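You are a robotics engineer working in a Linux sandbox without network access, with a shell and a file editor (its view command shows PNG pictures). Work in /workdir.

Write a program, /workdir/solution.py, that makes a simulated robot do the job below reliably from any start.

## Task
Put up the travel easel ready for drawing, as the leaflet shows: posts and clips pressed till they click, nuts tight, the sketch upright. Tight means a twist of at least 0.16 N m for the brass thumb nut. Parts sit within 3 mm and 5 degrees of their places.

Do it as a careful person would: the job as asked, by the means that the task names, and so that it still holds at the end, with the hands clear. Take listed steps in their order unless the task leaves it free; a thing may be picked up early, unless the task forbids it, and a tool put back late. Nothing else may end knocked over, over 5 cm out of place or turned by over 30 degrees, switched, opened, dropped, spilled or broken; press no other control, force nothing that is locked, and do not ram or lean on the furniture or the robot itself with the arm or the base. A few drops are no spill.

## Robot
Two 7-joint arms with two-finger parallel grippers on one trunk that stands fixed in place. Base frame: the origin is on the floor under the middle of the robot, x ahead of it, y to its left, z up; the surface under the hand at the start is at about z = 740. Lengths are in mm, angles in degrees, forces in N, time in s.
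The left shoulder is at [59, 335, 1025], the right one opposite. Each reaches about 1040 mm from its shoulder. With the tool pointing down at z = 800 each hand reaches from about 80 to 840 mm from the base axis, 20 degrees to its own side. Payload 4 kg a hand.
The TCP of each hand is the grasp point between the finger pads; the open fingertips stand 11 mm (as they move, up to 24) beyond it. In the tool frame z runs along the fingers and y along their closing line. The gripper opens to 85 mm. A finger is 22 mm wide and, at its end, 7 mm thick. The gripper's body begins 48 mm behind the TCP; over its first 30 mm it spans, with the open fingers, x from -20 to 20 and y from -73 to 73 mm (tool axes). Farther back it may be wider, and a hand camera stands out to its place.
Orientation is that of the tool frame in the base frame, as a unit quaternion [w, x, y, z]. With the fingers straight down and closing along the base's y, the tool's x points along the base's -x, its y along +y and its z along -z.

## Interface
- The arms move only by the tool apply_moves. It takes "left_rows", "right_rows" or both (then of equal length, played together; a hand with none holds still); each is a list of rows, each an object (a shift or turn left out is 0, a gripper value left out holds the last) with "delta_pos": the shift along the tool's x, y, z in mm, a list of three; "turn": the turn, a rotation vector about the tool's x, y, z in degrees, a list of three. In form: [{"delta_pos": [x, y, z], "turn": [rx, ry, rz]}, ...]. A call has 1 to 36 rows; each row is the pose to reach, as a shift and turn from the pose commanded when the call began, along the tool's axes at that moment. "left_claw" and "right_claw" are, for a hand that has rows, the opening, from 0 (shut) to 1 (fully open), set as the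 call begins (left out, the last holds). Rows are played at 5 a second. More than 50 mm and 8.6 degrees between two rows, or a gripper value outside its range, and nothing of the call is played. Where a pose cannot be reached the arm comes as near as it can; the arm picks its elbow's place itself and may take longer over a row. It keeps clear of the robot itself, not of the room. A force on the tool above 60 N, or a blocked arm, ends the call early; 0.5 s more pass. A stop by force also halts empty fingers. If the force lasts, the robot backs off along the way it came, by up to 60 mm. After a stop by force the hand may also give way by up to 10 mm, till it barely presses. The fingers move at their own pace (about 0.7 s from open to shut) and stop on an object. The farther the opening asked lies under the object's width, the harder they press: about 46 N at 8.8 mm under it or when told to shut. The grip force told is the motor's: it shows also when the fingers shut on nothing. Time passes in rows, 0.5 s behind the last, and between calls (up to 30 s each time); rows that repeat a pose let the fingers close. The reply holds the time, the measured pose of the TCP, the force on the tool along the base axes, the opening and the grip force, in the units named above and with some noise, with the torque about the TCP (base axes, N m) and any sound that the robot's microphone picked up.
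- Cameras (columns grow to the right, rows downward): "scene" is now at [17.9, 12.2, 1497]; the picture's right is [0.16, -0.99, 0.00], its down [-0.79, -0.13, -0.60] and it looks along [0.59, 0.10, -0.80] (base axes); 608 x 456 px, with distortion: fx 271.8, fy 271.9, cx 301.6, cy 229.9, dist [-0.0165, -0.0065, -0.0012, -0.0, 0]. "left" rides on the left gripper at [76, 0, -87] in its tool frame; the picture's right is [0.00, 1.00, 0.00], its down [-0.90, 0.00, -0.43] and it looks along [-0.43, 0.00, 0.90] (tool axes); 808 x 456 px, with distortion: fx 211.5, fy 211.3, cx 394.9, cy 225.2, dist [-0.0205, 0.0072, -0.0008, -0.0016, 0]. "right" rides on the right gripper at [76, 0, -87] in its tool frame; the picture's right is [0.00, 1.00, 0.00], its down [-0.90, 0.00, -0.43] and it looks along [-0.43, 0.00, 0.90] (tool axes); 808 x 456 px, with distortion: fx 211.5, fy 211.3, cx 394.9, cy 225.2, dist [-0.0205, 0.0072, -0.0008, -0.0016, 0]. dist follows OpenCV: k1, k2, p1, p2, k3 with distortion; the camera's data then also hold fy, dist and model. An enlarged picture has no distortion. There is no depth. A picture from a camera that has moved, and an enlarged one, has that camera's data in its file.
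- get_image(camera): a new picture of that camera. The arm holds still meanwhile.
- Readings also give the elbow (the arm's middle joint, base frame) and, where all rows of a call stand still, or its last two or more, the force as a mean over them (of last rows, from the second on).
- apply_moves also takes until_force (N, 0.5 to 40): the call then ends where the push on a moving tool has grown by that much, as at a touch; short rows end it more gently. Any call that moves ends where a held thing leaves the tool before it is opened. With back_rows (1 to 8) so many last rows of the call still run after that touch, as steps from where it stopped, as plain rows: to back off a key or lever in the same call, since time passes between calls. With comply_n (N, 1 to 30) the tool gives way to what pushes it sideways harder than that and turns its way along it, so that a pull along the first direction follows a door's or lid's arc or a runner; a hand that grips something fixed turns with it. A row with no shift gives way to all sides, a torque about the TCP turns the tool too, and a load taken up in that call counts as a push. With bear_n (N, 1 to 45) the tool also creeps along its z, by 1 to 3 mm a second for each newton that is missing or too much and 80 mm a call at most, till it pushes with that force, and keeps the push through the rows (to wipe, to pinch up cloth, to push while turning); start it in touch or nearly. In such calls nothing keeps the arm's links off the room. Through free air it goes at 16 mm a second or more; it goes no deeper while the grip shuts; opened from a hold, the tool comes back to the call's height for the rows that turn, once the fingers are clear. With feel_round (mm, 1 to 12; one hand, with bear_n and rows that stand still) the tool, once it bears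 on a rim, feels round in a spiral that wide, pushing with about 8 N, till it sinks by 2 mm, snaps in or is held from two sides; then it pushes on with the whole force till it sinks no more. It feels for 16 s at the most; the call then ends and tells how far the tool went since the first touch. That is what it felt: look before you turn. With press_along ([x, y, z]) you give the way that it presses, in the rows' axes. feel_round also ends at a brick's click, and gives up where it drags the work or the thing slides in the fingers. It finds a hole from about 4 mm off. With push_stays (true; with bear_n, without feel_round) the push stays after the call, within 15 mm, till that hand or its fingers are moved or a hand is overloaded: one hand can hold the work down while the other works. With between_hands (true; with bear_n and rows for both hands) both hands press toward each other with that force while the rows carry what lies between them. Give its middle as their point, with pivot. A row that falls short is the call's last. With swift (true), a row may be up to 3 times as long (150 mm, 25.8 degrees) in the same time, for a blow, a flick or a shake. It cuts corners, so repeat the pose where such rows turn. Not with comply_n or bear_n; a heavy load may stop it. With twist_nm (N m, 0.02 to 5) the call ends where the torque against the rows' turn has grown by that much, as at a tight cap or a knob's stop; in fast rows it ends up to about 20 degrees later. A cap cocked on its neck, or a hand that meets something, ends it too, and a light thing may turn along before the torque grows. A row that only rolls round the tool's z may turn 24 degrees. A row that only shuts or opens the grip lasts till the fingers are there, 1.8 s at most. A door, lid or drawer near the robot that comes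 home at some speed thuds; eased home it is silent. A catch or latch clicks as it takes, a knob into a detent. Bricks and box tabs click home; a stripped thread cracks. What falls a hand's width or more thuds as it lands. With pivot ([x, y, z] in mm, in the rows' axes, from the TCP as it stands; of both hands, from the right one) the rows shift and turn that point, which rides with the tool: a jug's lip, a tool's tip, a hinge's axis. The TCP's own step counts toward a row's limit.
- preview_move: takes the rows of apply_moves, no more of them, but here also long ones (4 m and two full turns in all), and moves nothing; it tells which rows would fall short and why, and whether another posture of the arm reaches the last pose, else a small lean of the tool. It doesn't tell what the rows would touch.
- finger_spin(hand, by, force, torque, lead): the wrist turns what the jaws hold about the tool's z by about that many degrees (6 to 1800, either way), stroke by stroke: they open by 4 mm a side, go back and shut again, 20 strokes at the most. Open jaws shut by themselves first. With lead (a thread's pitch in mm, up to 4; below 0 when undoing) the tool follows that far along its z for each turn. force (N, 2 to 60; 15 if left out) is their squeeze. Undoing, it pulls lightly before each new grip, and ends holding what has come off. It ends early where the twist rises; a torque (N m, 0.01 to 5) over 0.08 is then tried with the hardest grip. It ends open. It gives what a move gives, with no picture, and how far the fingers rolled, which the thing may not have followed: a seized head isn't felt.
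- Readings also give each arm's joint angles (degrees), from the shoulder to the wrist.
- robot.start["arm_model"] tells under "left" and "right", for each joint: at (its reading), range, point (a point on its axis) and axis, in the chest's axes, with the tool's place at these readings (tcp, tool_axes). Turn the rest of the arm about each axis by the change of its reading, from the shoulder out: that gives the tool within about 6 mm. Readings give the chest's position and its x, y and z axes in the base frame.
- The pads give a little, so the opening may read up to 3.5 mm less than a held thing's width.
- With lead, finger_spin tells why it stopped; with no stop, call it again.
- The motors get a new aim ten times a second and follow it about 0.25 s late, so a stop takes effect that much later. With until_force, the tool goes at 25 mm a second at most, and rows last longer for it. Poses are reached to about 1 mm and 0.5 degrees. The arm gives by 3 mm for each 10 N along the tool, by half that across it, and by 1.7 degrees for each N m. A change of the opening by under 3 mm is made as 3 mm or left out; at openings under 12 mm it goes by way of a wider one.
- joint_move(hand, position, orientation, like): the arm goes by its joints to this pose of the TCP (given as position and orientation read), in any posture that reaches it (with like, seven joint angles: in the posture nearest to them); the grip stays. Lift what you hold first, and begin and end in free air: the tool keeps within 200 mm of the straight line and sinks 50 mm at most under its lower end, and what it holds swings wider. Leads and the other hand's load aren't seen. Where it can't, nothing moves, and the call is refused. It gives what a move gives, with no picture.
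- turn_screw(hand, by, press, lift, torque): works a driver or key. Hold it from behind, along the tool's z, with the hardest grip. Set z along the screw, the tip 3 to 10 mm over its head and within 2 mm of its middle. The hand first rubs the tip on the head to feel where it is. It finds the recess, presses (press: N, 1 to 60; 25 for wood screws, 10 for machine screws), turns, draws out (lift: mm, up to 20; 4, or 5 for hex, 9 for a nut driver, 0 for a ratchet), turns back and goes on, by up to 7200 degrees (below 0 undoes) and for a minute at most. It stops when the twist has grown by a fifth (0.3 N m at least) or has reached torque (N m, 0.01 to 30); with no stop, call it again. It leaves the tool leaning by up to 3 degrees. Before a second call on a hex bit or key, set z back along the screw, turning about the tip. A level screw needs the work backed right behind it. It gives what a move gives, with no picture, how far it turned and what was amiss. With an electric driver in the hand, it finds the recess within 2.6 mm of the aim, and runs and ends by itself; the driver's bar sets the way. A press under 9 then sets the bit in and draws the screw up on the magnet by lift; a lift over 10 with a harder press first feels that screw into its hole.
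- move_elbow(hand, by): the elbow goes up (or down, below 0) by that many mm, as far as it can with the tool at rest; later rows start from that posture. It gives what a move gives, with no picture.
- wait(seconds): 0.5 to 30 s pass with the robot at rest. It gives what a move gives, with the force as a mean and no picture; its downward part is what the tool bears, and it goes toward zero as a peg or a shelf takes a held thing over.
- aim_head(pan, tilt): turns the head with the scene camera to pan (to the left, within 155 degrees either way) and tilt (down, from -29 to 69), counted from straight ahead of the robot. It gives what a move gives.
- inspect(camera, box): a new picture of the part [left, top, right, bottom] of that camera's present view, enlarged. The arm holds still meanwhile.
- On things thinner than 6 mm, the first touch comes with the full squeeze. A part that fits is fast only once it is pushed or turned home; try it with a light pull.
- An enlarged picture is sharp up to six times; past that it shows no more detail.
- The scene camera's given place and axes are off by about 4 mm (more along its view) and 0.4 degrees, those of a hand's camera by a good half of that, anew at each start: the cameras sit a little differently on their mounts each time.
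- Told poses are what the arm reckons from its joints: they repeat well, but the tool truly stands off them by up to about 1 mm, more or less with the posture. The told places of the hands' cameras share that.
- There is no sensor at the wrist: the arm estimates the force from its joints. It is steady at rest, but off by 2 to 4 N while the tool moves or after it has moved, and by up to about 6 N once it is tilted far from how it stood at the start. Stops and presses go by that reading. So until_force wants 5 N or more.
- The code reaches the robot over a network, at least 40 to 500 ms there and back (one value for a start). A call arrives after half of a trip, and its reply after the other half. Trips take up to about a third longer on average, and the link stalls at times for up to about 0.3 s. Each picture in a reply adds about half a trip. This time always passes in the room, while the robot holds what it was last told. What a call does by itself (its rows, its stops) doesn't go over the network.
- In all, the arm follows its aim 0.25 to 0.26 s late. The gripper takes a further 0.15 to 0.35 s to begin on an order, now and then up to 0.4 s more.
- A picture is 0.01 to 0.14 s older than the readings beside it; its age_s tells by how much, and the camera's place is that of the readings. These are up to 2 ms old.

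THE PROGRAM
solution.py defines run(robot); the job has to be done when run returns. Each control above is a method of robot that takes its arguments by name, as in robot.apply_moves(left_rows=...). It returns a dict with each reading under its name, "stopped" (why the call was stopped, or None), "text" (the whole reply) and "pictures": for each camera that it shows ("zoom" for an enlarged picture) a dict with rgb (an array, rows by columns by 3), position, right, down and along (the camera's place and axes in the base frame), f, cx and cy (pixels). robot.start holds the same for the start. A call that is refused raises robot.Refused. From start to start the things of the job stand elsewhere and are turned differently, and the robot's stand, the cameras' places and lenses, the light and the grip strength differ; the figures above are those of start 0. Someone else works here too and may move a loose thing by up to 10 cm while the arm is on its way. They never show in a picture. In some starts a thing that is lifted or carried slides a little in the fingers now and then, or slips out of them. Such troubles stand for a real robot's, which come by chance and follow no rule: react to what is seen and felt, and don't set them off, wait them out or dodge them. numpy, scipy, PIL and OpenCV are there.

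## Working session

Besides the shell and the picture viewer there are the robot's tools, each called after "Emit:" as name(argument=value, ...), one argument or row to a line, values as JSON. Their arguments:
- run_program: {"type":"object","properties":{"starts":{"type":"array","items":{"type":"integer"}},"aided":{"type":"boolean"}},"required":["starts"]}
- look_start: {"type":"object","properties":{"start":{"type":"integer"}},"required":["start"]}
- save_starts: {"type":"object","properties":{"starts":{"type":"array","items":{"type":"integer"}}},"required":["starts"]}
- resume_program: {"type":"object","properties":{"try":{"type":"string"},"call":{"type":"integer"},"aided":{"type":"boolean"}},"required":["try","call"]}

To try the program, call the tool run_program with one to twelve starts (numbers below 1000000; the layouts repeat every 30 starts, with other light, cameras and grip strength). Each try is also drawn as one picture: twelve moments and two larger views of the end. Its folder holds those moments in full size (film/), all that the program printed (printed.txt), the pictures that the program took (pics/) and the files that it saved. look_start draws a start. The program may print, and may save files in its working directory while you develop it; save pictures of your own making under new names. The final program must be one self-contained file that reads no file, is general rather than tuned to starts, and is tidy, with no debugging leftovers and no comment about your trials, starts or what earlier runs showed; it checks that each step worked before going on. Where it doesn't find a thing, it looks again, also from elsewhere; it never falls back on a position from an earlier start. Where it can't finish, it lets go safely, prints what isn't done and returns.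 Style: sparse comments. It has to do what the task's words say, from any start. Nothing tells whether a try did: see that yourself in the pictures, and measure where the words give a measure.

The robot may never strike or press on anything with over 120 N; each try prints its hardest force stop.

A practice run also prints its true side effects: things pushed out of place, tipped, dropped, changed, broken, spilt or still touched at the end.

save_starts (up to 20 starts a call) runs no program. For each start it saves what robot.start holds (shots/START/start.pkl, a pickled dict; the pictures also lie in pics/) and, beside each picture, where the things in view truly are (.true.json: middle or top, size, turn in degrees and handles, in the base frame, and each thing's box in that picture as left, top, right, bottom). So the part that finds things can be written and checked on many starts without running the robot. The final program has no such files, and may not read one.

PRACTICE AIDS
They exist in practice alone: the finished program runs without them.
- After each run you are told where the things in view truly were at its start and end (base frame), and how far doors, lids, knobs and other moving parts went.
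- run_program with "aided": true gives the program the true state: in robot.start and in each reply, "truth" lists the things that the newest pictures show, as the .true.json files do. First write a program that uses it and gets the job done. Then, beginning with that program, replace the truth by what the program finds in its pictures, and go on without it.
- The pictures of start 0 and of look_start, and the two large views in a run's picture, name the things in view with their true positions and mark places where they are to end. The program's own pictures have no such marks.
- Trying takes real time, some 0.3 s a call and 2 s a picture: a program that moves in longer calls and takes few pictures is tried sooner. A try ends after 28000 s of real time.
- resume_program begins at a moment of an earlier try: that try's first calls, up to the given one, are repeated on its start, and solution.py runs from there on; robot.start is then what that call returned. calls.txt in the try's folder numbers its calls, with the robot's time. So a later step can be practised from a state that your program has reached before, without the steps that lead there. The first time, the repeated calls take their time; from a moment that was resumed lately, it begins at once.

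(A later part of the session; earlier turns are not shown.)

```bash
cd /workdir; cat dev/i_steps.py
```

```text
# ---------------------------------------------------------------- the leaflet's steps

SIDES = (('left', -1), ('right', 1))
LEDGE = RAMP @ shift(0, STUD_Y, ARM_THICK)
PENCIL = LEDGE @ shift(0, -13.2, LEDGE_THICK + 3.5)
STANDING, LADDER_WIDTH = 53.0, 60.0
STARTED, IN_PLACE = 14.0, 2.7


def leaning(kind, place, slant):
    """A sheet that stands against the ledge, raised by slant from its place."""
    return place @ shift(y=SHAPES[kind].corners[:, 2].max() * np.sin(np.radians(slant))) @ turn(X, slant)


def sheet_seat(kind, place):
    length = SHAPES[kind].corners[:, 1].max()
    upright = shift(*carry(place, (0, length, 0))) @ shift(0, -LADDER_WIDTH / 2, 12 - length) @ UPRIGHT
    return Seat(f'the {kind}', kind, place, 16, Z, leaning(kind, place @ shift(y=0.5), STANDING), upright)


STEPS = [
    *POSTS,
    Seat('the rail', 'rail', shift(0, POST_Y, DECK + COLLAR), TALL_RISE + 11 - COLLAR),
    *(Seat(f'the {side} arm', 'arm', RAMP @ shift(x * POST_X), 10) for side, x in SIDES),
    Seat('the ledge', 'ledge', LEDGE, 29),
    *(Seat(f'the {side} nut', 'nut', LEDGE @ shift(x * POST_X, 0, LEDGE_THICK), 5, None,
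           LEDGE @ shift(x * POST_X, 0, LEDGE_THICK + 6)) for side, x in SIDES),
    sheet_seat('board', FACE),
    sheet_seat('pad', FACE @ shift(z=6)),
    *(Seat(f'the {side} clip', 'clip', FACE @ shift(x * NOTCH_X, NOTCH_Y, 7.7), 24, FACE[:3, 1],
           FACE @ shift(x * NOTCH_X, NOTCH_Y + 9.5, 7.7)) for side, x in SIDES),
    Seat('the eraser', 'eraser', shift(177, -15, DECK - 12), 12),
    Seat('the bottle', 'bottle', shift(177, -66, DECK - 14), 14),
    Seat('the pencil', 'pencil', PENCIL, 0, Z, shift(*PENCIL[:3, 3] + 9 * Z)),
]


def prods(face, depth, leans):
    """Poses of the shut fingers whose side, depth from their tips, lies on a face; its y leads inward."""
    return np.array([face @ turn(Y, side) @ turn(X, lean) @ shift(y=-11) @ turn(Z, yaw) @ DOWN
                     @ shift(z=depth - fingertip(0))
                     for side, lean, yaw in itertools.product((0, -15, 15, -30, 30), leans, (-90, 90))])


class Builder(Worker):
    """Fits the parts to the easel. A fit_ method lets the part go in its seat, a fasten_ one makes it fast."""

    catches = 0

    @property
    def fast(self):
        return self.part.kind in SHEETS or self.rig.catches > self.catches

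    def press_home(self, hand, way, forces):
        """Pushes harder and harder till the part clicks or something gives way."""
        for force in forces:
            if self.fast or hand.press(way, force) > 9 and force > forces[0]:
                break
        hand.press(way, 1.5)

    def tighten(self, hand):
        for _ in range(4):
            if self.rig.call('finger_spin', hand=hand.name, by=1800, lead=1, torque=0.22)['stopped']:
                break

    def fit_plain(self, hand, seat):
        self.insert(hand, seat)
        self.let_go(hand)

    def fit_post(self, hand, seat):
        self.insert(hand, seat)
        self.press_home(hand, -Z, (17, 24, 30))
        self.let_go(hand)

    def fasten_post(self, seat):
        """Presses on the post's peg with the shut fingers."""
        home = self.easel.pose @ seat.place
        peg = shift(*carry(home, max(self.part.shape.corners, key=lambda corner: corner[2])))
        hand, T = self.reach_for([peg @ yaw @ turn(Y, lean) @ DOWN @ shift(z=-fingertip(0))
                                  for yaw in yaws(12) for lean in (0, -12, 12)], 0, 1)
        hand.line(moved(T, 15 * Z), 0)
        hand.feel(moved(T, -3 * Z), 7)
        self.press_home(hand, -Z, (25, 35, 45))
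        hand.withdraw()
        hand.jaws(85)
        return hand

    def fit_nut(self, hand, seat):
        self.insert(hand, seat)
        self.tighten(hand)
        self.let_go(hand)

    def fasten_nut(self, seat):
        """Grips the nut where it stands on its stud and turns it on."""
        holds, home = GRIPS['nut'], self.easel.pose @ seat.place
        width = round(holds.widths[0] + SPARE)
        nut = home @ shift(z=np.clip(carry(inv(home), self.part.pose[:3, 3])[2], 0, 7))
        hand, T = self.reach_for(nut @ holds.poses[(holds.leans == 0) & ~holds.makeshift], width, 1.5)
        hand.line(T @ shift(z=-25), width)
        hand.feel(T, 9)
        self.tighten(hand)
        hand.withdraw()
        return hand

    def fit_sheet(self, hand, seat):
        """Stands the sheet against the ledge and lowers it as it leans on the rear finger."""
        self.insert(hand, seat)
        E, length = self.easel.pose, hand.thing.shape.corners[:, 1].max()
        start = inv(E) @ hand.pose
        rear = int(start[1, 1] < 0)
        finger = gripper(round(LADDER_WIDTH)).solids[1 - rear]
        tops = [carry(leaning(seat.kind, seat.place, slant), (0, length, 0)) for slant in np.linspace(STANDING, 0, 19)]
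        tops += [tops[-1] + Y * back for back in (2, 4)]
        overlap = tops[0][2] - carry(start, finger)[:, 2].min()
        upright, poses = swing(start[:3, 1] * (1 - 2 * rear), Y), []
        for k, top in enumerate(tops[3:], 1):
            T = shift(*start[:3, 3]) @ pose(rotvec=upright * min(k / 6, 1)) @ shift(*-start[:3, 3]) @ start
            T = moved(T, Z * (top[2] - np.interp(k, (0, 8), (overlap, 13)) - carry(T, finger)[:, 2].min()))
            T = moved(T, Y * (LADDER_WIDTH * (rear - 0.5) + carry(inv(T), top)[1]) / T[1, 1])
            if seat.kind == 'pad':
                T = moved(T, Z * max(1.5 - carry(inv(seat.place) @ T, finger)[:, 2].min(), 0) / FACE[2, 2])
            poses.append(E @ T)
        hand.jaws(22)
        hand.thing.pose, hand.thing = E @ seat.place, None
        hand.follow(poses, LADDER_WIDTH)
        hand.withdraw()

    def fasten_sheet(self, seat):
        """Nudges the sheet into its place with the shut fingers."""
        home, shape = self.easel.pose @ seat.place, self.part.shape
        off = carry(inv(home), self.part.middle) - shape.middle
        right, top, thick = shape.corners.max(0)
        way, x, y = (X * np.sign(off[0]), right, 0.4 * top) if abs(off[0]) > off[1] else (Y, 0, top)
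        edge = home @ shift(x * way[0], y, thick - 2 + max(off[2], 0)) @ turn(Z, heading(way) + 90)
        back = home[:3, :3] @ way * (off @ way + 6)
        hand, T = self.reach_for(prods(moved(edge, back), 5, (0,))[:6], 0, 0.5)
        hand.line(T @ shift(z=-25), 0)
        hand.feel(T, 8)
        hand.feel(moved(hand.pose, -back), 9)
        hand.line(moved(hand.pose, unit(back) * 4))
        hand.withdraw()
        hand.jaws(85)
        return hand

    fit_board = fit_pad = fit_sheet
    fasten_board = fasten_pad = fasten_sheet

    def fit_clip(self, hand, seat):
        """Slides the clip on far enough for it to hold by itself."""
        for _ in range(3):
            tool, out = self.offer(hand, seat)
            hand.line(moved(tool, out * (seat.depth - 4)))
            if hand.feel(tool, 8, slow=10) > 2:
                hand.feel(tool, 8, slow=10)
            if (hand.pose - self.aim(hand, seat))[:3, 3] @ out < SEATED:
                return self.let_go(hand)
            hand.line(moved(hand.pose, out * seat.depth), step=6)
        raise Trouble('the clip does not go on')

    def fasten_clip(self, seat):
        """One hand pushes on the clip's spine while the other stands against the ledge below it."""
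        E, x = self.easel.pose, seat.place[0, 3]
        out = E[:3, :3] @ seat.out
        spine = E @ FACE @ shift(x, NOTCH_Y + 1.6, 5.5) @ turn(Z, 180)
        pushes = list(self.choices(prods(spine @ shift(y=-12), 5, (0, 15, 30)), 0, 1))
        stands = list(self.choices(prods(E @ LEDGE @ shift(x, -23.5, 25), 16, (0, -12, -25)), 0, 0))
        pairs = [(a + b + 3 * ramp(gap(gripper(0), A, carry(B, gripper(0).skin(20)[:, :3])), 40, 15), first, A, second, B)
                 for (a, first, A), (b, second, B) in itertools.product(pushes, stands) if first is not second]
        if not pairs:
            raise Trouble('the hands cannot both reach the easel')
        _, pusher, push, holder, stand = min(pairs, key=lambda pair: pair[0])
        self.park(but=pusher)
        self.travel(pusher, moved(push, out * 6) @ shift(z=-35), 0)
        self.travel(holder, moved(stand, -out * 6) @ shift(z=-35), 0)
        holder.line(moved(stand, -out * 6), step=10)
        holder.line(moved(stand, out * 2.5))
        pusher.line(moved(push, out * 6), step=10)
        pusher.feel(moved(push, -out * 14), 7)
        self.press_home(pusher, -out, (14, 22, 30, 38, 45))
        for hand, away in ((pusher, out), (holder, -out)):
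            hand.line(moved(hand.pose, away * 8))
            hand.withdraw()
        self.park(but=pusher)
        pusher.jaws(85)
        return pusher

    def fit_pencil(self, hand, seat):
        tool, out = self.offer(hand, seat)
        hand.feel(tool, 7)
        self.let_go(hand)

    def check(self, seat, hand=None):
        """Looks at the part in its seat; gives how far it is off, in mm or in steps of 1.6 degrees."""
        thing = self.part
        thing.pose = self.easel.pose @ seat.place
        hand = hand or self.hover(thing.middle, 180 + thing.shape.radius)
        view = hand.look(thing.corners(max(30, 90 - thing.shape.radius)))
        self.measure_easel(view, thing.middle)
        home, others = self.easel.pose @ seat.place, self.table.others(thing)
        axes, give = home @ shift(*thing.shape.middle), (2, 2, 2, 1.5, 1.5, 1.5)
        fit = Fit(thing.shape, home, view, others, give, axes)
        if not fit.good or fit.support < 0.85 and thing.kind in (*SHEETS, 'clip'):
            fit = wide_fit(thing.shape, home, view, others, give, (9, 13, 7, 0, 0, 6), axes)
        if not fit.good or fit.support < PLAIN.get(thing.kind, 0):
            thing.pose = None
            return np.inf
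        thing.pose = fit.pose
        off, ray = carry(fit.pose, thing.shape.middle) - axes[:3, 3], unit(axes[:3, 3] - view.place[:3, 3])
        return max(np.linalg.norm(off - 0.5 * ray * (off @ ray)), apart(home, fit.pose)[1] / 1.6)

    def attempt(self, seat, again):
        """Goes on with a step from where it stands."""
        kind = seat.kind.split()[-1]
        fit, fasten = getattr(self, 'fit_' + kind, self.fit_plain), getattr(self, 'fasten_' + kind, None)
        self.empty_hands()
        if self.easel.pose is None:
            self.find_lost()
        off = self.check(seat) if self.part else np.inf
        if off > (STARTED if fasten else IN_PLACE):
            self.part = self.part if np.isfinite(off) else None
            if again and not self.part or self.table.lacks(seat.kind):
                self.find_lost(seat.kind)
            hand, chosen = self.bring(seat, self.part)
            self.part, self.catches = hand.thing, self.rig.catches
            fit(hand, chosen)
            off = self.check(seat, hand)
        leeway = 1.8 if seat.kind in SHEETS and not again else IN_PLACE
        if fasten and off < STARTED and (off > leeway or not self.fast):
            off = self.check(seat, fasten(seat))
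        if off > IN_PLACE or fasten and not self.fast:
            raise Trouble('it is not in its place' if off > IN_PLACE else 'it is not fast')
        aside = carry(inv(self.easel.pose @ seat.place), self.part.middle)[0] if seat.kind in SHEETS else 0
        self.table.attach(self.part, seat.place @ shift(aside))

    def put(self, seat):
        """Does one step of the leaflet; false if it could not be done."""
        self.part, self.failed, self.table.blanks = None, [], []
        for again in range(8):
            self.tried = None
            try:
                self.attempt(seat, again)
                return True
            except Exception as trouble:
                print(f'{seat.name}: {trouble}')
                self.failed += [self.tried] if self.tried else []
        return False


def run(robot):
    builder = Builder(robot)
        builder.take_stock()
    done = list(itertools.takewhile(builder.put, STEPS))
    for tidy in (builder.empty_hands, builder.park):
            tidy()
    missing = ', '.join(seat.name for seat in STEPS[len(done):])
    print(f'Not done: {missing}.' if missing else 'The easel is ready.')
```

```bash
cd /workdir; cat dev/c_vision.py dev/d_search.py dev/e_robot.py
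```

```text
# ---------------------------------------------------------------- seeing

def ramp(x, low, high):
    return np.clip((x - low) / (high - low), 0, 1)


class View:
    """An enlarged picture, with its camera's pose and the colour of the table top in it."""

    def __init__(self, picture, place, grey):
        self.place, self.f, self.grey = place, picture['f'], grey
        self.centre = np.array([picture['cx'], picture['cy']])
        self.size = np.array(picture['rgb'].shape[1::-1])
        self.image = cv2.GaussianBlur(picture['rgb'].astype(np.float32), (0, 0), 0.8) / np.float32(grey)
        self.blockers = []

    def project(self, points):
        c = (points - self.place[:3, 3]) @ self.place[:3, :3]
        depth = np.maximum(c[..., 2], 1)
        return self.centre + self.f * c[..., :2] / depth[..., None], depth

    def inside(self, uv, rim=3):
        return ((uv > rim) & (uv < self.size - 1 - rim)).all(-1)

    def rays(self, uv):
        return np.c_[(uv - self.centre) / self.f, np.ones(len(uv))] @ self.place[:3, :3].T

    @staticmethod
    def read(image, uv):
        flat = np.float32(uv).reshape(-1, 2)
        grid = np.resize(flat, (len(flat) // 1000 + 1, 1000, 2))
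        values = cv2.remap(image, grid, None, cv2.INTER_LINEAR, borderMode=cv2.BORDER_REPLICATE)
        return values.reshape(-1, *image.shape[2:])[:len(flat)].reshape(*uv.shape[:-1], *image.shape[2:])

    def tints(self):
        """For each tint, how much every pixel looks like it."""
        r, g, b = np.moveaxis(np.log(self.image + 0.04), 2, 0)
        red, yellow = r - g, g - b
        light = self.image.mean(2)
        warm = ramp(red + yellow, 0.12, 0.26) * ramp(light, 0.1, 0.2)
        ruddy = red - 0.68 * yellow
        plain = ramp(np.abs(red) + np.abs(yellow), 0.3, 0.18)
        bare = plain * ramp(light, 0.6, 0.75) * ramp(light, 1.6, 1.4)
        ground = (cv2.blur(bare * light, (201, 201)) + 0.02) / (cv2.blur(bare, (201, 201)) + 0.02)
        black = ramp(self.image.max(2) / ground, 0.62, 0.46)
        golden = ramp(yellow - 1.3 * np.abs(red), 0.2, 0.4) * ramp(yellow + 0.2 * ramp(light, 1.1, 1.4), 0.45, 0.65)
        glare = ramp(self.image[..., 1] * self.grey[1], 210, 230) * ramp(red, 0.13, 0.08)
        return {
            'wood': warm * ramp(ruddy, -0.05, 0.02),
            'pale': warm * ramp(ruddy, 0.08, 0.01) * ramp(yellow, 0.95, 0.7),
            'brass': np.maximum(golden, 0.7 * glare),
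            'blue': ramp(-red - yellow, 0.25, 0.45) * ramp(-yellow, 0.05, 0.15),
            'green': ramp(-red, 0.15, 0.3) * ramp(yellow, -0.05, 0.05),
            'black': black,
            'sepia': ramp(light / ground, 0.7, 0.5) * ramp(red, 0.12, 0.3),
            'white': plain * ramp(light, 0.6, 1.5),
            'clutter': 1 - plain * (1 - black) * ramp(light, 1.5, 1.3),
        }

    def grain(self):
        """The edges in the picture, as vectors of up to unit length at twice their angle."""
        scale = 8 * (self.image.mean(2, keepdims=True) + 0.35)
        u, v = (cv2.Sobel(self.image, -1, *order) / scale for order in ((1, 0), (0, 1)))
        u, v = (1.6 * change - 0.6 * change.mean(2, keepdims=True) for change in (u, v))
        return np.dstack([(u * u - v * v).sum(2), (2 * u * v).sum(2)]) / ((u * u + v * v).sum(2, keepdims=True) + 1e-3)

    def seen(self, points, things):
        """Which points lie in the picture and behind none of the things (shape, pose, swell)."""
        free = self.inside(self.project(points)[0])
        eye = self.place[:3, 3]
        rays = unit(points - eye)
        for shape, T, swell in [*things, *self.blockers]:
            to = carry(T, shape.middle) - eye
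            near = free & (to @ to - (rays @ to) ** 2 < (shape.radius + 5) ** 2)
            if near.any():
                back = inv(T)
                free[near] = ~shape.hides(carry(back, eye), carry(back, points[near]), swell)
        return free


def camera_pose(picture):
    return frame(picture['position'], picture['down'], picture['along'])


def table_grey(picture):
    """The commonest colour on the table top."""
    view = View(picture, camera_pose(picture), (1, 1, 1))
    uv = view.project(box(range(320, 800, 16), range(-450, 500, 16), (TABLE,)))[0]
    colours = view.read(view.image, uv[view.inside(uv)]) + 1
    logs = np.log(colours)
    traits = np.c_[np.diff(logs) / 0.05, logs[:, 1] / 0.2]
    likeness = np.exp(-((traits[:, None] - traits) ** 2).sum(2))
    alike = colours[likeness[likeness.sum(1).argmax()] > 0.1]
    return alike.mean(0) * np.percentile(alike[:, 1], 70) / alike[:, 1].mean()


def stitch(pictures):
    """One picture from enlarged ones that a camera took from the same place."""
    f = pictures[0]['f']
    spans = np.array([[(np.array(corner) - (p['cx'], p['cy'])) * f / p['f']
                       for corner in ((0, 0), p['rgb'].shape[1::-1])] for p in pictures])
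    low, high = spans.min((0, 1)), spans.max((0, 1))
    rgb = np.zeros((*(high - low).astype(int)[::-1], 3), np.uint8)
    for p, span in zip(pictures, spans):
        cv2.warpAffine(p['rgb'], np.c_[np.eye(2) * f / p['f'], span[0] - low], rgb.shape[1::-1], rgb,
                       borderMode=cv2.BORDER_TRANSPARENT)
    return dict(pictures[0], rgb=rgb, cx=-low[0], cy=-low[1])


def visible_edges(view, shape, T, others):
    """Rows of shape.edges that the view shows, which are outline, their inward side and their spacing."""
    rows = shape.edges
    to_eye = unit(carry(inv(T), view.place[:3, 3]) - rows[:, :3])
    first, second = (to_eye * rows[:, 6:9]).sum(1), (to_eye * rows[:, 9:12]).sum(1)
    rim = rows[:, 12] < 0
    outline = ~rim & (first * second < 0)
    crease = ~rim & (np.minimum(first, second) > 0.12) & ((rows[:, 6:9] * rows[:, 9:12]).sum(1) < 0.5)
    keep = np.flatnonzero(outline | crease | rim & (first > 0.15))
    keep = keep[view.inside(view.project(carry(T, rows[keep, :3]))[0])]
    thinning = max((len(keep) + 1) / 700, 1)
    length = np.cumsum(np.linalg.norm(np.cross(to_eye[keep], rows[keep, 3:6]), axis=1)) / thinning
    keep = keep[np.diff(np.floor(length), prepend=-1) > 0]
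    keep = keep[view.seen(carry(T, rows[keep, :3]), [(shape, T, -0.15), *others])]
    inward = np.where((first < second)[:, None], -rows[:, 6:9], -rows[:, 9:12])
    return rows[keep], outline[keep], inward[keep], shape.step * thinning


def find_edges(view, shape, T, others, reach):
    """Looks across each visible edge for its trace in the picture, up to reach mm away.

    Gives the points, the planes through the camera in which they are seen, their weights,
    the size of a pixel there, whether they are outline, and their spacing.
    """
    rows, outline, inward, spacing = visible_edges(view, shape, T, others)
    if len(rows) < 4:
        return np.zeros((0, 3)), np.zeros((0, 4)), *np.zeros((3, 0)), 0
    points = carry(T, rows[:, :3])
    uv, depth = view.project(points)
    along = unit(view.project(points + rows[:, 3:6] @ T[:3, :3].T)[0] - uv)
    across = along[:, ::-1] * [1, -1]
    across[((view.project(points + inward @ T[:3, :3].T)[0] - uv) * across).sum(1) > 0] *= -1
    span = np.clip(reach * view.f / depth, 3.0, 45)
    k = np.arange(-int(span.max()) - 3, int(span.max()) + 4)
    line = uv[:, None] + k[:, None] * across[:, None]
    colour = sum(view.read(view.image, line + side * along[:, None]) for side in (-1.5, 0, 1.5)) / 3
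    change = np.gradient(colour, axis=1)
    light = change.mean(2, keepdims=True)
    contrast = np.sqrt(light[..., 0] ** 2 + 2.5 * ((change - light) ** 2).sum(2))
    strength = contrast / (colour.mean(2) + 0.35)
    own = np.zeros_like(contrast)
    for solid in np.unique(rows[outline, 12]).astype(int):
        if shape.tints[solid]:
            mine = outline & (rows[:, 12] == solid)
            own[mine] = view.read(view.tints[shape.tints[solid]], line[mine])
    leaving = np.clip(np.roll(own, 3, 1) - np.roll(own, -3, 1), 0, 1)
    peak = (contrast >= np.roll(contrast, 1, 1)) & (contrast > np.roll(contrast, -1, 1))
    peak &= (strength > 0.012) & (np.abs(k) <= span[:, None])
    merit = peak * np.sqrt(np.minimum(strength, 0.08)) * (1 + 2.5 * leaving) * np.exp(-(k / span[:, None]) ** 2)
    n, best = np.arange(len(rows)), merit.argmax(1).clip(1, len(k) - 2)
    before, at, after = (contrast[n, best + d] for d in (-1, 0, 1))
    offset = k[best] + np.clip(0.5 * (before - after) / np.minimum(before - 2 * at + after, -1e-9), -0.5, 0.5)
    trace = uv + offset[:, None] * across
    normal = unit(np.cross(view.rays(trace), view.rays(trace + across[:, ::-1] * [1, -1])))
    weight = (merit.max(1) > 0) * np.where(outline | (rows[:, 12] < 0), 1.0, 0.35)
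    return rows[:, :3], np.c_[normal, -normal @ view.place[:3, 3]], weight, depth / view.f, outline, spacing


def sweep(view, shape, T, others, spans, axes, count=3):
    """The poses round T at which the view's edges run most like the shape's; spans as a fit's give."""
    rows = visible_edges(view, shape, T, others)[0]
    if len(rows) < 8:
        return []
    rows = rows[::len(rows) // 160 + 1]
    points = carry(T, rows[:, :3])
    uv, depth = view.project(points)
    u, v = unit(view.project(points + rows[:, 3:6] @ T[:3, :3].T)[0] - uv).T
    points = carry(inv(axes), points)
    steps = np.repeat([1.5, np.degrees(1.5 / np.linalg.norm(points - points.mean(0), axis=1).max())], 3)
    counts = np.minimum(np.round(np.divide(spans, steps)), [14, 14, 14, 6, 6, 6]).astype(int)
    cells = np.array(list(itertools.product(*(range(-n, n + 1) for n in counts))))
    changes = cells * np.divide(spans, np.maximum(counts, 1))
    turns = Rotation.from_rotvec(changes[:, 3:], degrees=True).as_matrix()
    placed = carry(axes, points @ turns.transpose(0, 2, 1) + changes[:, None, :3])
    grain = cv2.GaussianBlur(view.grain, (0, 0), max(0.8 * view.f / np.median(depth), 0.8))
    runs = np.c_[v * v - u * u, -2 * u * v]
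    scores = np.maximum((view.read(grain, view.project(placed)[0]) * runs).sum(2), 0)
    scores, poses = np.sqrt(scores + 0.02) @ (np.maximum(runs @ runs.T, 0) ** 2).sum(1) ** -0.5, []
    for _ in range(count):
        best = scores.argmax()
        poses.append(axes @ pose(changes[best, :3], changes[best, 3:]) @ inv(axes) @ T)
        scores[np.abs(cells - cells[best])[:, :3].max(1) < 3] = 0
    return poses


class Fit:
    """A pose fitted to edges.

    Support is the share of them that was found where it should be. Evidence is their length,
    less half of those that were missed: it tells between quite different poses of one part.
    """

    def __init__(self, shape, T, view, others=(), give=(5, 5, 5, 5, 5, 5), axes=None, reach=3.0):
        """give: how far the pose may shift along and turn about the axes (a pose; else the room's).

        A seventh unknown lets the outline swell or shrink a little, as blur makes it do.
        """
        axes = shift(*carry(T, shape.middle)) if axes is None else axes
        others = [(s, at, 0.6) for s, at in others]
        start, change = T, np.zeros(7)
        self.support = self.evidence = 0.0
        for search in (reach, reach * 0.7, max(reach * 0.4, 1.5), 1.2, 0.9):
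            points, planes, weight, pixel, outline, spacing = find_edges(view, shape, T, others, search)
            if np.count_nonzero(weight) < 8:
                break
            normals = planes[:, :3] @ axes[:3, :3]
            for _ in range(5):
                placed = carry(T, points)
                miss = (placed * planes[:, :3]).sum(1) + planes[:, 3] + change[6] * outline
                scale = np.hypot(search * 0.3, pixel * 0.7)
                trust = weight / (1 + (miss / scale) ** 2) ** 2 / (0.25 ** 2 + pixel ** 2) * min(40 / weight.sum(), 1)
                J = np.c_[normals, np.radians(np.cross(carry(inv(axes), placed), normals)), outline]
                prior = np.diag(1 / np.square([*give, 0.12]))
                change -= np.linalg.solve(J.T * trust @ J + prior, J.T @ (trust * miss) + prior @ change)
                T = axes @ pose(change[:3], change[3:6]) @ inv(axes) @ start
            close = (weight > 0) & (np.abs(miss) < np.hypot(0.4, 1.2 * pixel))
            counts = np.where(weight == 0.35, 0.35, 1)
            facing = counts[:, None] * (planes[:, :3] @ T[:3, :3]) ** 4
            weakest = ((close @ facing + 1) / (facing.sum(0) + 1)).min()
            self.support = 0.6 * (close @ counts) / counts.sum() + 0.4 * weakest
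            self.evidence = spacing * (1.5 * close - 0.5).sum()
        self.pose, self.change = T, change[:6]
        self.tint = tint_match(shape, T, view, others)
        self.score = self.support * self.tint
        self.good = self.tint > 0.12 and self.support > (0.55 if self.tint > 0.3 else 0.85)


def tint_match(shape, T, view, others):
    """The share of the shape's visible surface that has its tint."""
    rows = shape.skin(max(2.0, round(shape.radius / 25)))
    points = carry(T, rows[:, :3])
    facing = np.flatnonzero((unit(view.place[:3, 3] - points) * (rows[:, 3:6] @ T[:3, :3].T)).sum(1) > 0.3)
    facing = facing[::len(facing) // 400 + 1]
    facing = facing[view.seen(points[facing], [(shape, T, -0.15), *others])]
    hits = [view.read(view.tints[shape.tints[solid]], view.project(points[facing[rows[facing, 6] == solid]])[0])
            for solid in np.unique(rows[facing, 6]).astype(int) if shape.tints[solid]]
    return float(np.concatenate(hits).mean()) if hits else 0.0


def paint(canvas, outlines, value=1):
    for points in outlines:
        hull = cv2.convexHull(np.float32(np.clip(points, -1e4, 1e4)))
        cv2.fillConvexPoly(canvas, np.int32(hull * 8), value, shift=3)


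def unexplained(view, things, piled):
    """The view's tints, less what the known things cover; where things may be piled, less only their own."""
    covers = collections.defaultdict(lambda: np.zeros(view.image.shape[:2], np.uint8))
    for k, (shape, T, *_) in enumerate([*things, *view.blockers]):
        for solid, tint in zip(shape.solids, shape.tints):
            uv, depth = view.project(carry(T, solid))
            if depth.min() > 5:
                paint(covers[tint if piled and k < len(things) else None], [uv])
                paint(covers['clutter'], [uv])
    return {name: tint * (1 - cv2.dilate(covers[name] | covers[None], np.ones((3, 3))))
            for name, tint in view.tints.items()}


class Search:
    """Slides and turns the outline of a shape, lying as in rest, over the tints of a view."""

    def __init__(self, view, tints, shape, rest):
        self.view, self.tints, self.shape, self.rest = view, tints, shape, rest
        self.names = sorted(set(shape.tints) - {None})
        self.foreign = 'white' if self.names == ['white'] else 'clutter'
        corners = carry(rest, shape.corners)
        self.height, self.width = np.ptp(corners[:, 2]), np.hypot(*corners[:, :2].T).max()
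        self.level = TABLE + corners[:, 2].min() + self.height / 2

    def stencil(self, T, origin, pixel, half):
        """Weights on the level through origin: for each tint inside the outline, for clutter round it."""
        eye = self.view.place[:3, 3]
        rays = [carry(T, solid) - eye for solid in self.shape.solids]
        labels = np.zeros((2 * half + 1, 2 * half + 1), np.uint8)
        for k in np.argsort([-np.linalg.norm(r.sum(0)) / len(r) for r in rays]):
            shadow = eye + rays[k] * (origin[2] - eye[2]) / rays[k][:, 2:] - origin
            tint = self.shape.tints[k]
            paint(labels, [shadow[:, :2] / pixel + half], self.names.index(tint) + 1 if tint else 9)
        layers = [np.float32(labels == k + 1) for k in range(len(self.names))]
        area = max(sum(layer.sum() for layer in layers), 1)
        ring = np.float32(cv2.dilate(labels, np.ones((5, 5))) > 0) - (labels > 0)
        return [layer / area for layer in layers] + [ring * -0.7 / max(ring.sum(), 1)]

    def scan(self, x, y, cell, pixel, yaws):
        """The peaks (score, x, y, yaw) within cell pixels of a spot."""
        origin, eye = np.array([x, y, self.level]), self.view.place[:3, 3]
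        slant = min(np.hypot(*(origin - eye)[:2]) / max(eye[2] - self.level, 1), 2)
        half = int((self.width * 1.15 + self.height * slant / 1.6) / pixel) + 3
        steps = np.arange(-cell - half, cell + half + 1) * pixel
        uv = np.float32(self.view.project(origin + np.dstack(np.meshgrid(steps, steps, 0)))[0])
        maps = [cv2.remap(self.tints[name], uv, None, cv2.INTER_LINEAR) for name in self.names + [self.foreign]]
        best, best_yaw = np.zeros((2, 2 * cell + 1, 2 * cell + 1))
        for yaw in yaws:
            weights = self.stencil(pose((x, y, TABLE), Z * yaw) @ self.rest, origin, pixel, half)
            if any(w.sum() > 0.15 and m.sum() < 0.25 * np.count_nonzero(w) for m, w in zip(maps, weights)):
                break
            score = sum(cv2.matchTemplate(m, w, cv2.TM_CCORR) for m, w in zip(maps, weights))
            best_yaw[score > best] = yaw
            best = np.maximum(best, score)
        return [(best[r, c], x + (c - cell) * pixel, y + (r - cell) * pixel, best_yaw[r, c])
                for r, c in np.argwhere((best > 0.1) & (best == cv2.dilate(best, np.ones((7, 7)))))]

    def best(self, area, headings=(0, 360), count=8):
        """The likeliest poses, with their scores, in an area given by its x and y limits."""
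        pixel = np.clip(self.shape.radius / 20, 2.2, 10)
        cell = int(np.clip(9000 / self.height, 16 * pixel + 70, 300) / pixel / 2)
        yaw_step = 120 * pixel / self.width
        yaws = np.arange(*headings, yaw_step)
        spots = itertools.product(*(np.arange(low, high, 2 * cell * pixel) + cell * pixel for low, high in area))
        peaks = sorted((peak for x, y in spots for peak in self.scan(x, y, cell, pixel, yaws)), reverse=True)
        found = []
        for _, x, y, yaw in peaks[:count + 2]:
            finer = self.scan(x, y, 9, pixel / 2.5, yaw + np.linspace(-1, 1, 9) * yaw_step)
            found += sorted(finer)[-1:]
        return [(score, pose((x, y, TABLE), Z * yaw) @ self.rest) for score, x, y, yaw in sorted(found)[::-1][:count]]


# ---------------------------------------------------------------- the arms

UPPER_ARM, FOREARM, WRIST = 420.8, 314.3, 309.5
DOWN = turn(Y, 180)
HOVER = 70.0


class Rig:
    """The robot's calls and its latest readings. Catches are clicks heard and nuts come tight."""

    def __init__(self, robot):
        self.robot, self.last = robot, robot.start
        self.lenses = robot.start['pictures']
        self.greys = {name: table_grey(picture) for name, picture in self.lenses.items()}
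        self.catches = 0

    def call(self, method, **arguments):
        try:
            reply = getattr(self.robot, method)(**arguments)
        except self.robot.Refused as refusal:
            raise Trouble(f'{method} was refused: {refusal}')
        if 'left_position' in reply:
            self.last = reply
        self.catches += bool(re.search(r'heard.*(snap|click)|rose to the torque', reply['text']))
        return reply

    def enlarge(self, camera, middle, zoom):
        size = np.array(self.lenses[camera]['rgb'].shape[1::-1])
        half = size / 2 / np.clip(zoom, 1.01, 6)
        middle = np.clip(middle, half, size - half)
        corners = np.r_[middle - half, middle + half].round().astype(int)
        return self.call('inspect', camera=camera, box=corners.tolist())['pictures']['zoom']


class Hand:
    def __init__(self, rig, name):
        self.rig, self.name = rig, name
        self.side = 1 if name == 'left' else -1
        self.shoulder = np.add(rig.last['chest position'], (59, 335.3 * self.side, 0))
        self.home = pose((400, 570 * self.side, 1030), Z * (180 + 9 * self.side)) @ DOWN
        self.mount = MOUNT
        self.thing = self.held = None
        self.idle_force = np.zeros(3)

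    def reading(self, name):
        return self.rig.last[f'{self.name}_{name}']

    @property
    def pose(self):
        w, x, y, z = self.reading('orientation')
        return pose(self.reading('position'), Rotation.from_quat([x, y, z, w]).as_rotvec(degrees=True))

    @property
    def width(self):
        return self.reading('width')

    def posture(self, T):
        """Stretch of the arm, lean of the upper arm, bend of the wrist and roll of the last joint."""
        z = T[..., :3, 2]
        line = T[..., :3, 3] - WRIST * z - self.shoulder
        stretch, way = np.linalg.norm(line, axis=-1, keepdims=True), unit(line)
        along = (UPPER_ARM ** 2 - FOREARM ** 2 + stretch ** 2) / (2 * stretch)
        elbow = way * along + unit(Z - way * way[..., 2:]) * np.sqrt(np.maximum(UPPER_ARM ** 2 - along ** 2, 0))
        axis = np.cross(line - elbow, z)
        roll = np.degrees(np.arctan2((axis * T[..., :3, 0]).sum(-1), -(axis * T[..., :3, 1]).sum(-1)))
        return stretch[..., 0], angle(way, Z) - angle(way, elbow), angle(line - elbow, z), -roll * self.side

    def strain(self, T):
        """A cost that grows toward the limits of the arm and of the room, and is infinite beyond them."""
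        stretch, lean, bend, roll = self.posture(T)
        wrist = T[..., :3, 3] - WRIST * T[..., :3, 2]
        aside = np.abs(wrist[..., 1])
        trunk = np.hypot(np.maximum(wrist[..., 0], 0), np.maximum(aside - 330, 0))
        other = np.hypot(wrist[..., 0] - 120, wrist[..., 1] + self.shoulder[1])
        shares = np.array([ramp(stretch, 680, 727), ramp(stretch, 380, 290), ramp(lean, 18, 3), ramp(bend, 95, 112),
                           0.7 * ramp(bend, 25, 5), ramp(np.abs(roll), 120, 165),
                           ramp(trunk, 260, 125), ramp(aside, 610, 690), 0.9 * ramp(other, 200, 90)])
        return np.where(shares.max(0) < 1, 2 * (shares ** 2).sum(0), np.inf)

    def within_reach(self, T, lean=3):
        """The pose, shifted level till the arm is neither stretched nor its upper half near upright."""
        line = T[:3, 3] - WRIST * T[:3, 2] - self.shoulder
        out, elbow = np.hypot(*line[:2]), carry(turn(Y, lean), Z * UPPER_ARM)
        near, far, beyond = np.sqrt(np.maximum(np.square([290, 727, FOREARM]) - (line[2] - [0, 0, elbow[2]]) ** 2, 0))
        return moved(T, np.r_[line[:2], 0] * (np.clip(out, max(near, elbow[0] + beyond), far) / out - 1))

    def drifted(self, limit):
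        """Whether the arm has left its usual posture, with the elbow up, by more than this angle."""
        joints = self.reading('joint angles')
        return joints[1] < 3 or abs(joints[2]) > limit or abs(joints[4]) > 120 or joints[5] < -15

    def rows(self, poses):
        rows, back, last = [], inv(self.pose), np.zeros(3)
        for T in poses:
            short = rotvec(back @ T)
            last = min(short, short - 360 * unit(short), key=lambda way: np.linalg.norm(way - last))
            rows.append({'delta_pos': (back @ T)[:3, 3].tolist(), 'turn': last.tolist()})
        return rows

    def reaches(self, poses):
        rows = self.rows(poses[::-(len(poses) // 36 + 1)][::-1])
        return 'short' not in self.rig.call('preview_move', **{f'{self.name}_rows': rows})['text']

    def move(self, poses, width=None, **how):
        """One call through the poses."""
        if width is not None:
            how[f'{self.name}_claw'] = float(np.clip(width / 85, 0, 1))
        reply = self.rig.call('apply_moves', **{f'{self.name}_rows': self.rows(poses)}, **how)
        if self.thing and 'left the tool' in reply['text']:
            lost, self.thing = self.thing, None
            lost.upset = True
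            if lies(lost.shape, lost.last):
                lost.last = laid(lost.shape, self.pose @ self.held)
            raise Trouble(f'the {lost.kind} slipped out')
        return reply

    def follow(self, poses, width=None):
        """Goes through the poses in free air."""
        for start in range(0, len(poses), 20):
            part = poses[start:start + 20]
            stopped = self.move(part + part[-1:], width)['stopped']
            if not stopped and 2.5 < apart(self.pose, part[-1])[0] < 30:
                stopped = self.move(blend(self.pose, part[-1], 10) + part[-1:])['stopped']
            self.idle_force = np.array(self.reading('wrist_force'))
            distance, twist = apart(self.pose, part[-1])
            if stopped or distance > 8 or twist > 4:
                raise Trouble(f'the {self.name} hand stopped short: {stopped}')

    def line(self, T, width=None, step=30):
        self.follow(blend(self.pose, T, step), width)

    def feel(self, T, force, slow=0):
        """Goes straight to T, slowly at both ends, or till it meets this force; gives what is left."""
        start = self.pose
        length = np.linalg.norm(T[:3, 3] - start[:3, 3])
        marks = [0]
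        while marks[-1] < length:
            gentle = marks[-1] < slow or marks[-1] > length - 10
            marks.append(min(marks[-1] + (1.5 if gentle else max(4, length / 18)), length))
        poses = []
        for mark in marks[1:] + marks[-1:]:
            poses.append(start @ pose(rotvec=rotvec(inv(start) @ T) * min(mark / 8, mark / length + 0.5, 1)))
            poses[-1][:3, 3] += (T[:3, 3] - start[:3, 3]) * mark / length
        self.move(poses, until_force=force)
        return (T[:3, 3] - self.pose[:3, 3]) @ unit(T[:3, 3] - start[:3, 3])

    def press(self, way, force, **how):
        """Pushes one way with this force and keeps the push; gives how far the hand went."""
        start = self.pose
        self.move([start] * 6, bear_n=float(np.clip(force - self.idle_force @ way, 1, 45)),
                  press_along=(way @ start[:3, :3]).tolist(), **how)
        return (self.pose - start)[:3, 3] @ way

    def withdraw(self):
        self.line(self.within_reach(self.pose @ shift(z=-HOVER)), step=15)

    def untangle(self, T):
        """Goes to a pose by the joints, into the usual posture."""
        x, y, z, w = Rotation.from_matrix(T[:3, :3]).as_quat()
        self.rig.call('joint_move', hand=self.name, position=T[:3, 3].tolist(), orientation=[w, x, y, z],
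                      like=[-35, 20, 0, 88, 0, 72, 26])

    def jaws(self, width):
        return self.move([self.pose], width)

    def look(self, points):
        """An enlarged picture of the points."""
        place, lens = self.pose @ self.mount, self.rig.lenses[self.name]
        size = np.array(lens['rgb'].shape[1::-1])
        seen = carry(inv(place), points)
        uv = np.clip(lens['f'] * seen[:, :2] / np.maximum(seen[:, 2:], 1) + (lens['cx'], lens['cy']), 0, size)
        picture = self.rig.enlarge(self.name, (uv.min(0) + uv.max(0)) / 2, (size / (np.ptp(uv, axis=0) + 16)).min())
        view = View(picture, place, self.rig.greys[self.name])
        view.blockers = [(gripper(round(self.width), False), self.pose, 1.5)]
        return view

    def calibrate(self):
        """Finds how the camera sits on the hand from the open fingers in its picture."""
        pads = open_pads()
        view = self.look(carry(self.pose, np.vstack([pads.corners, pads.corners + 15 * Z])))
        view.place, view.blockers, T = MOUNT, [], np.eye(4)
        for reach in (7, 1.5):
            fit = Fit(pads, T, view, give=(4, 4, 4, 0.25, 0.25, 0.25), axes=MOUNT, reach=reach)
            T = fit.pose
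        self.mount = inv(T) @ MOUNT
        return fit.support > 0.7
```

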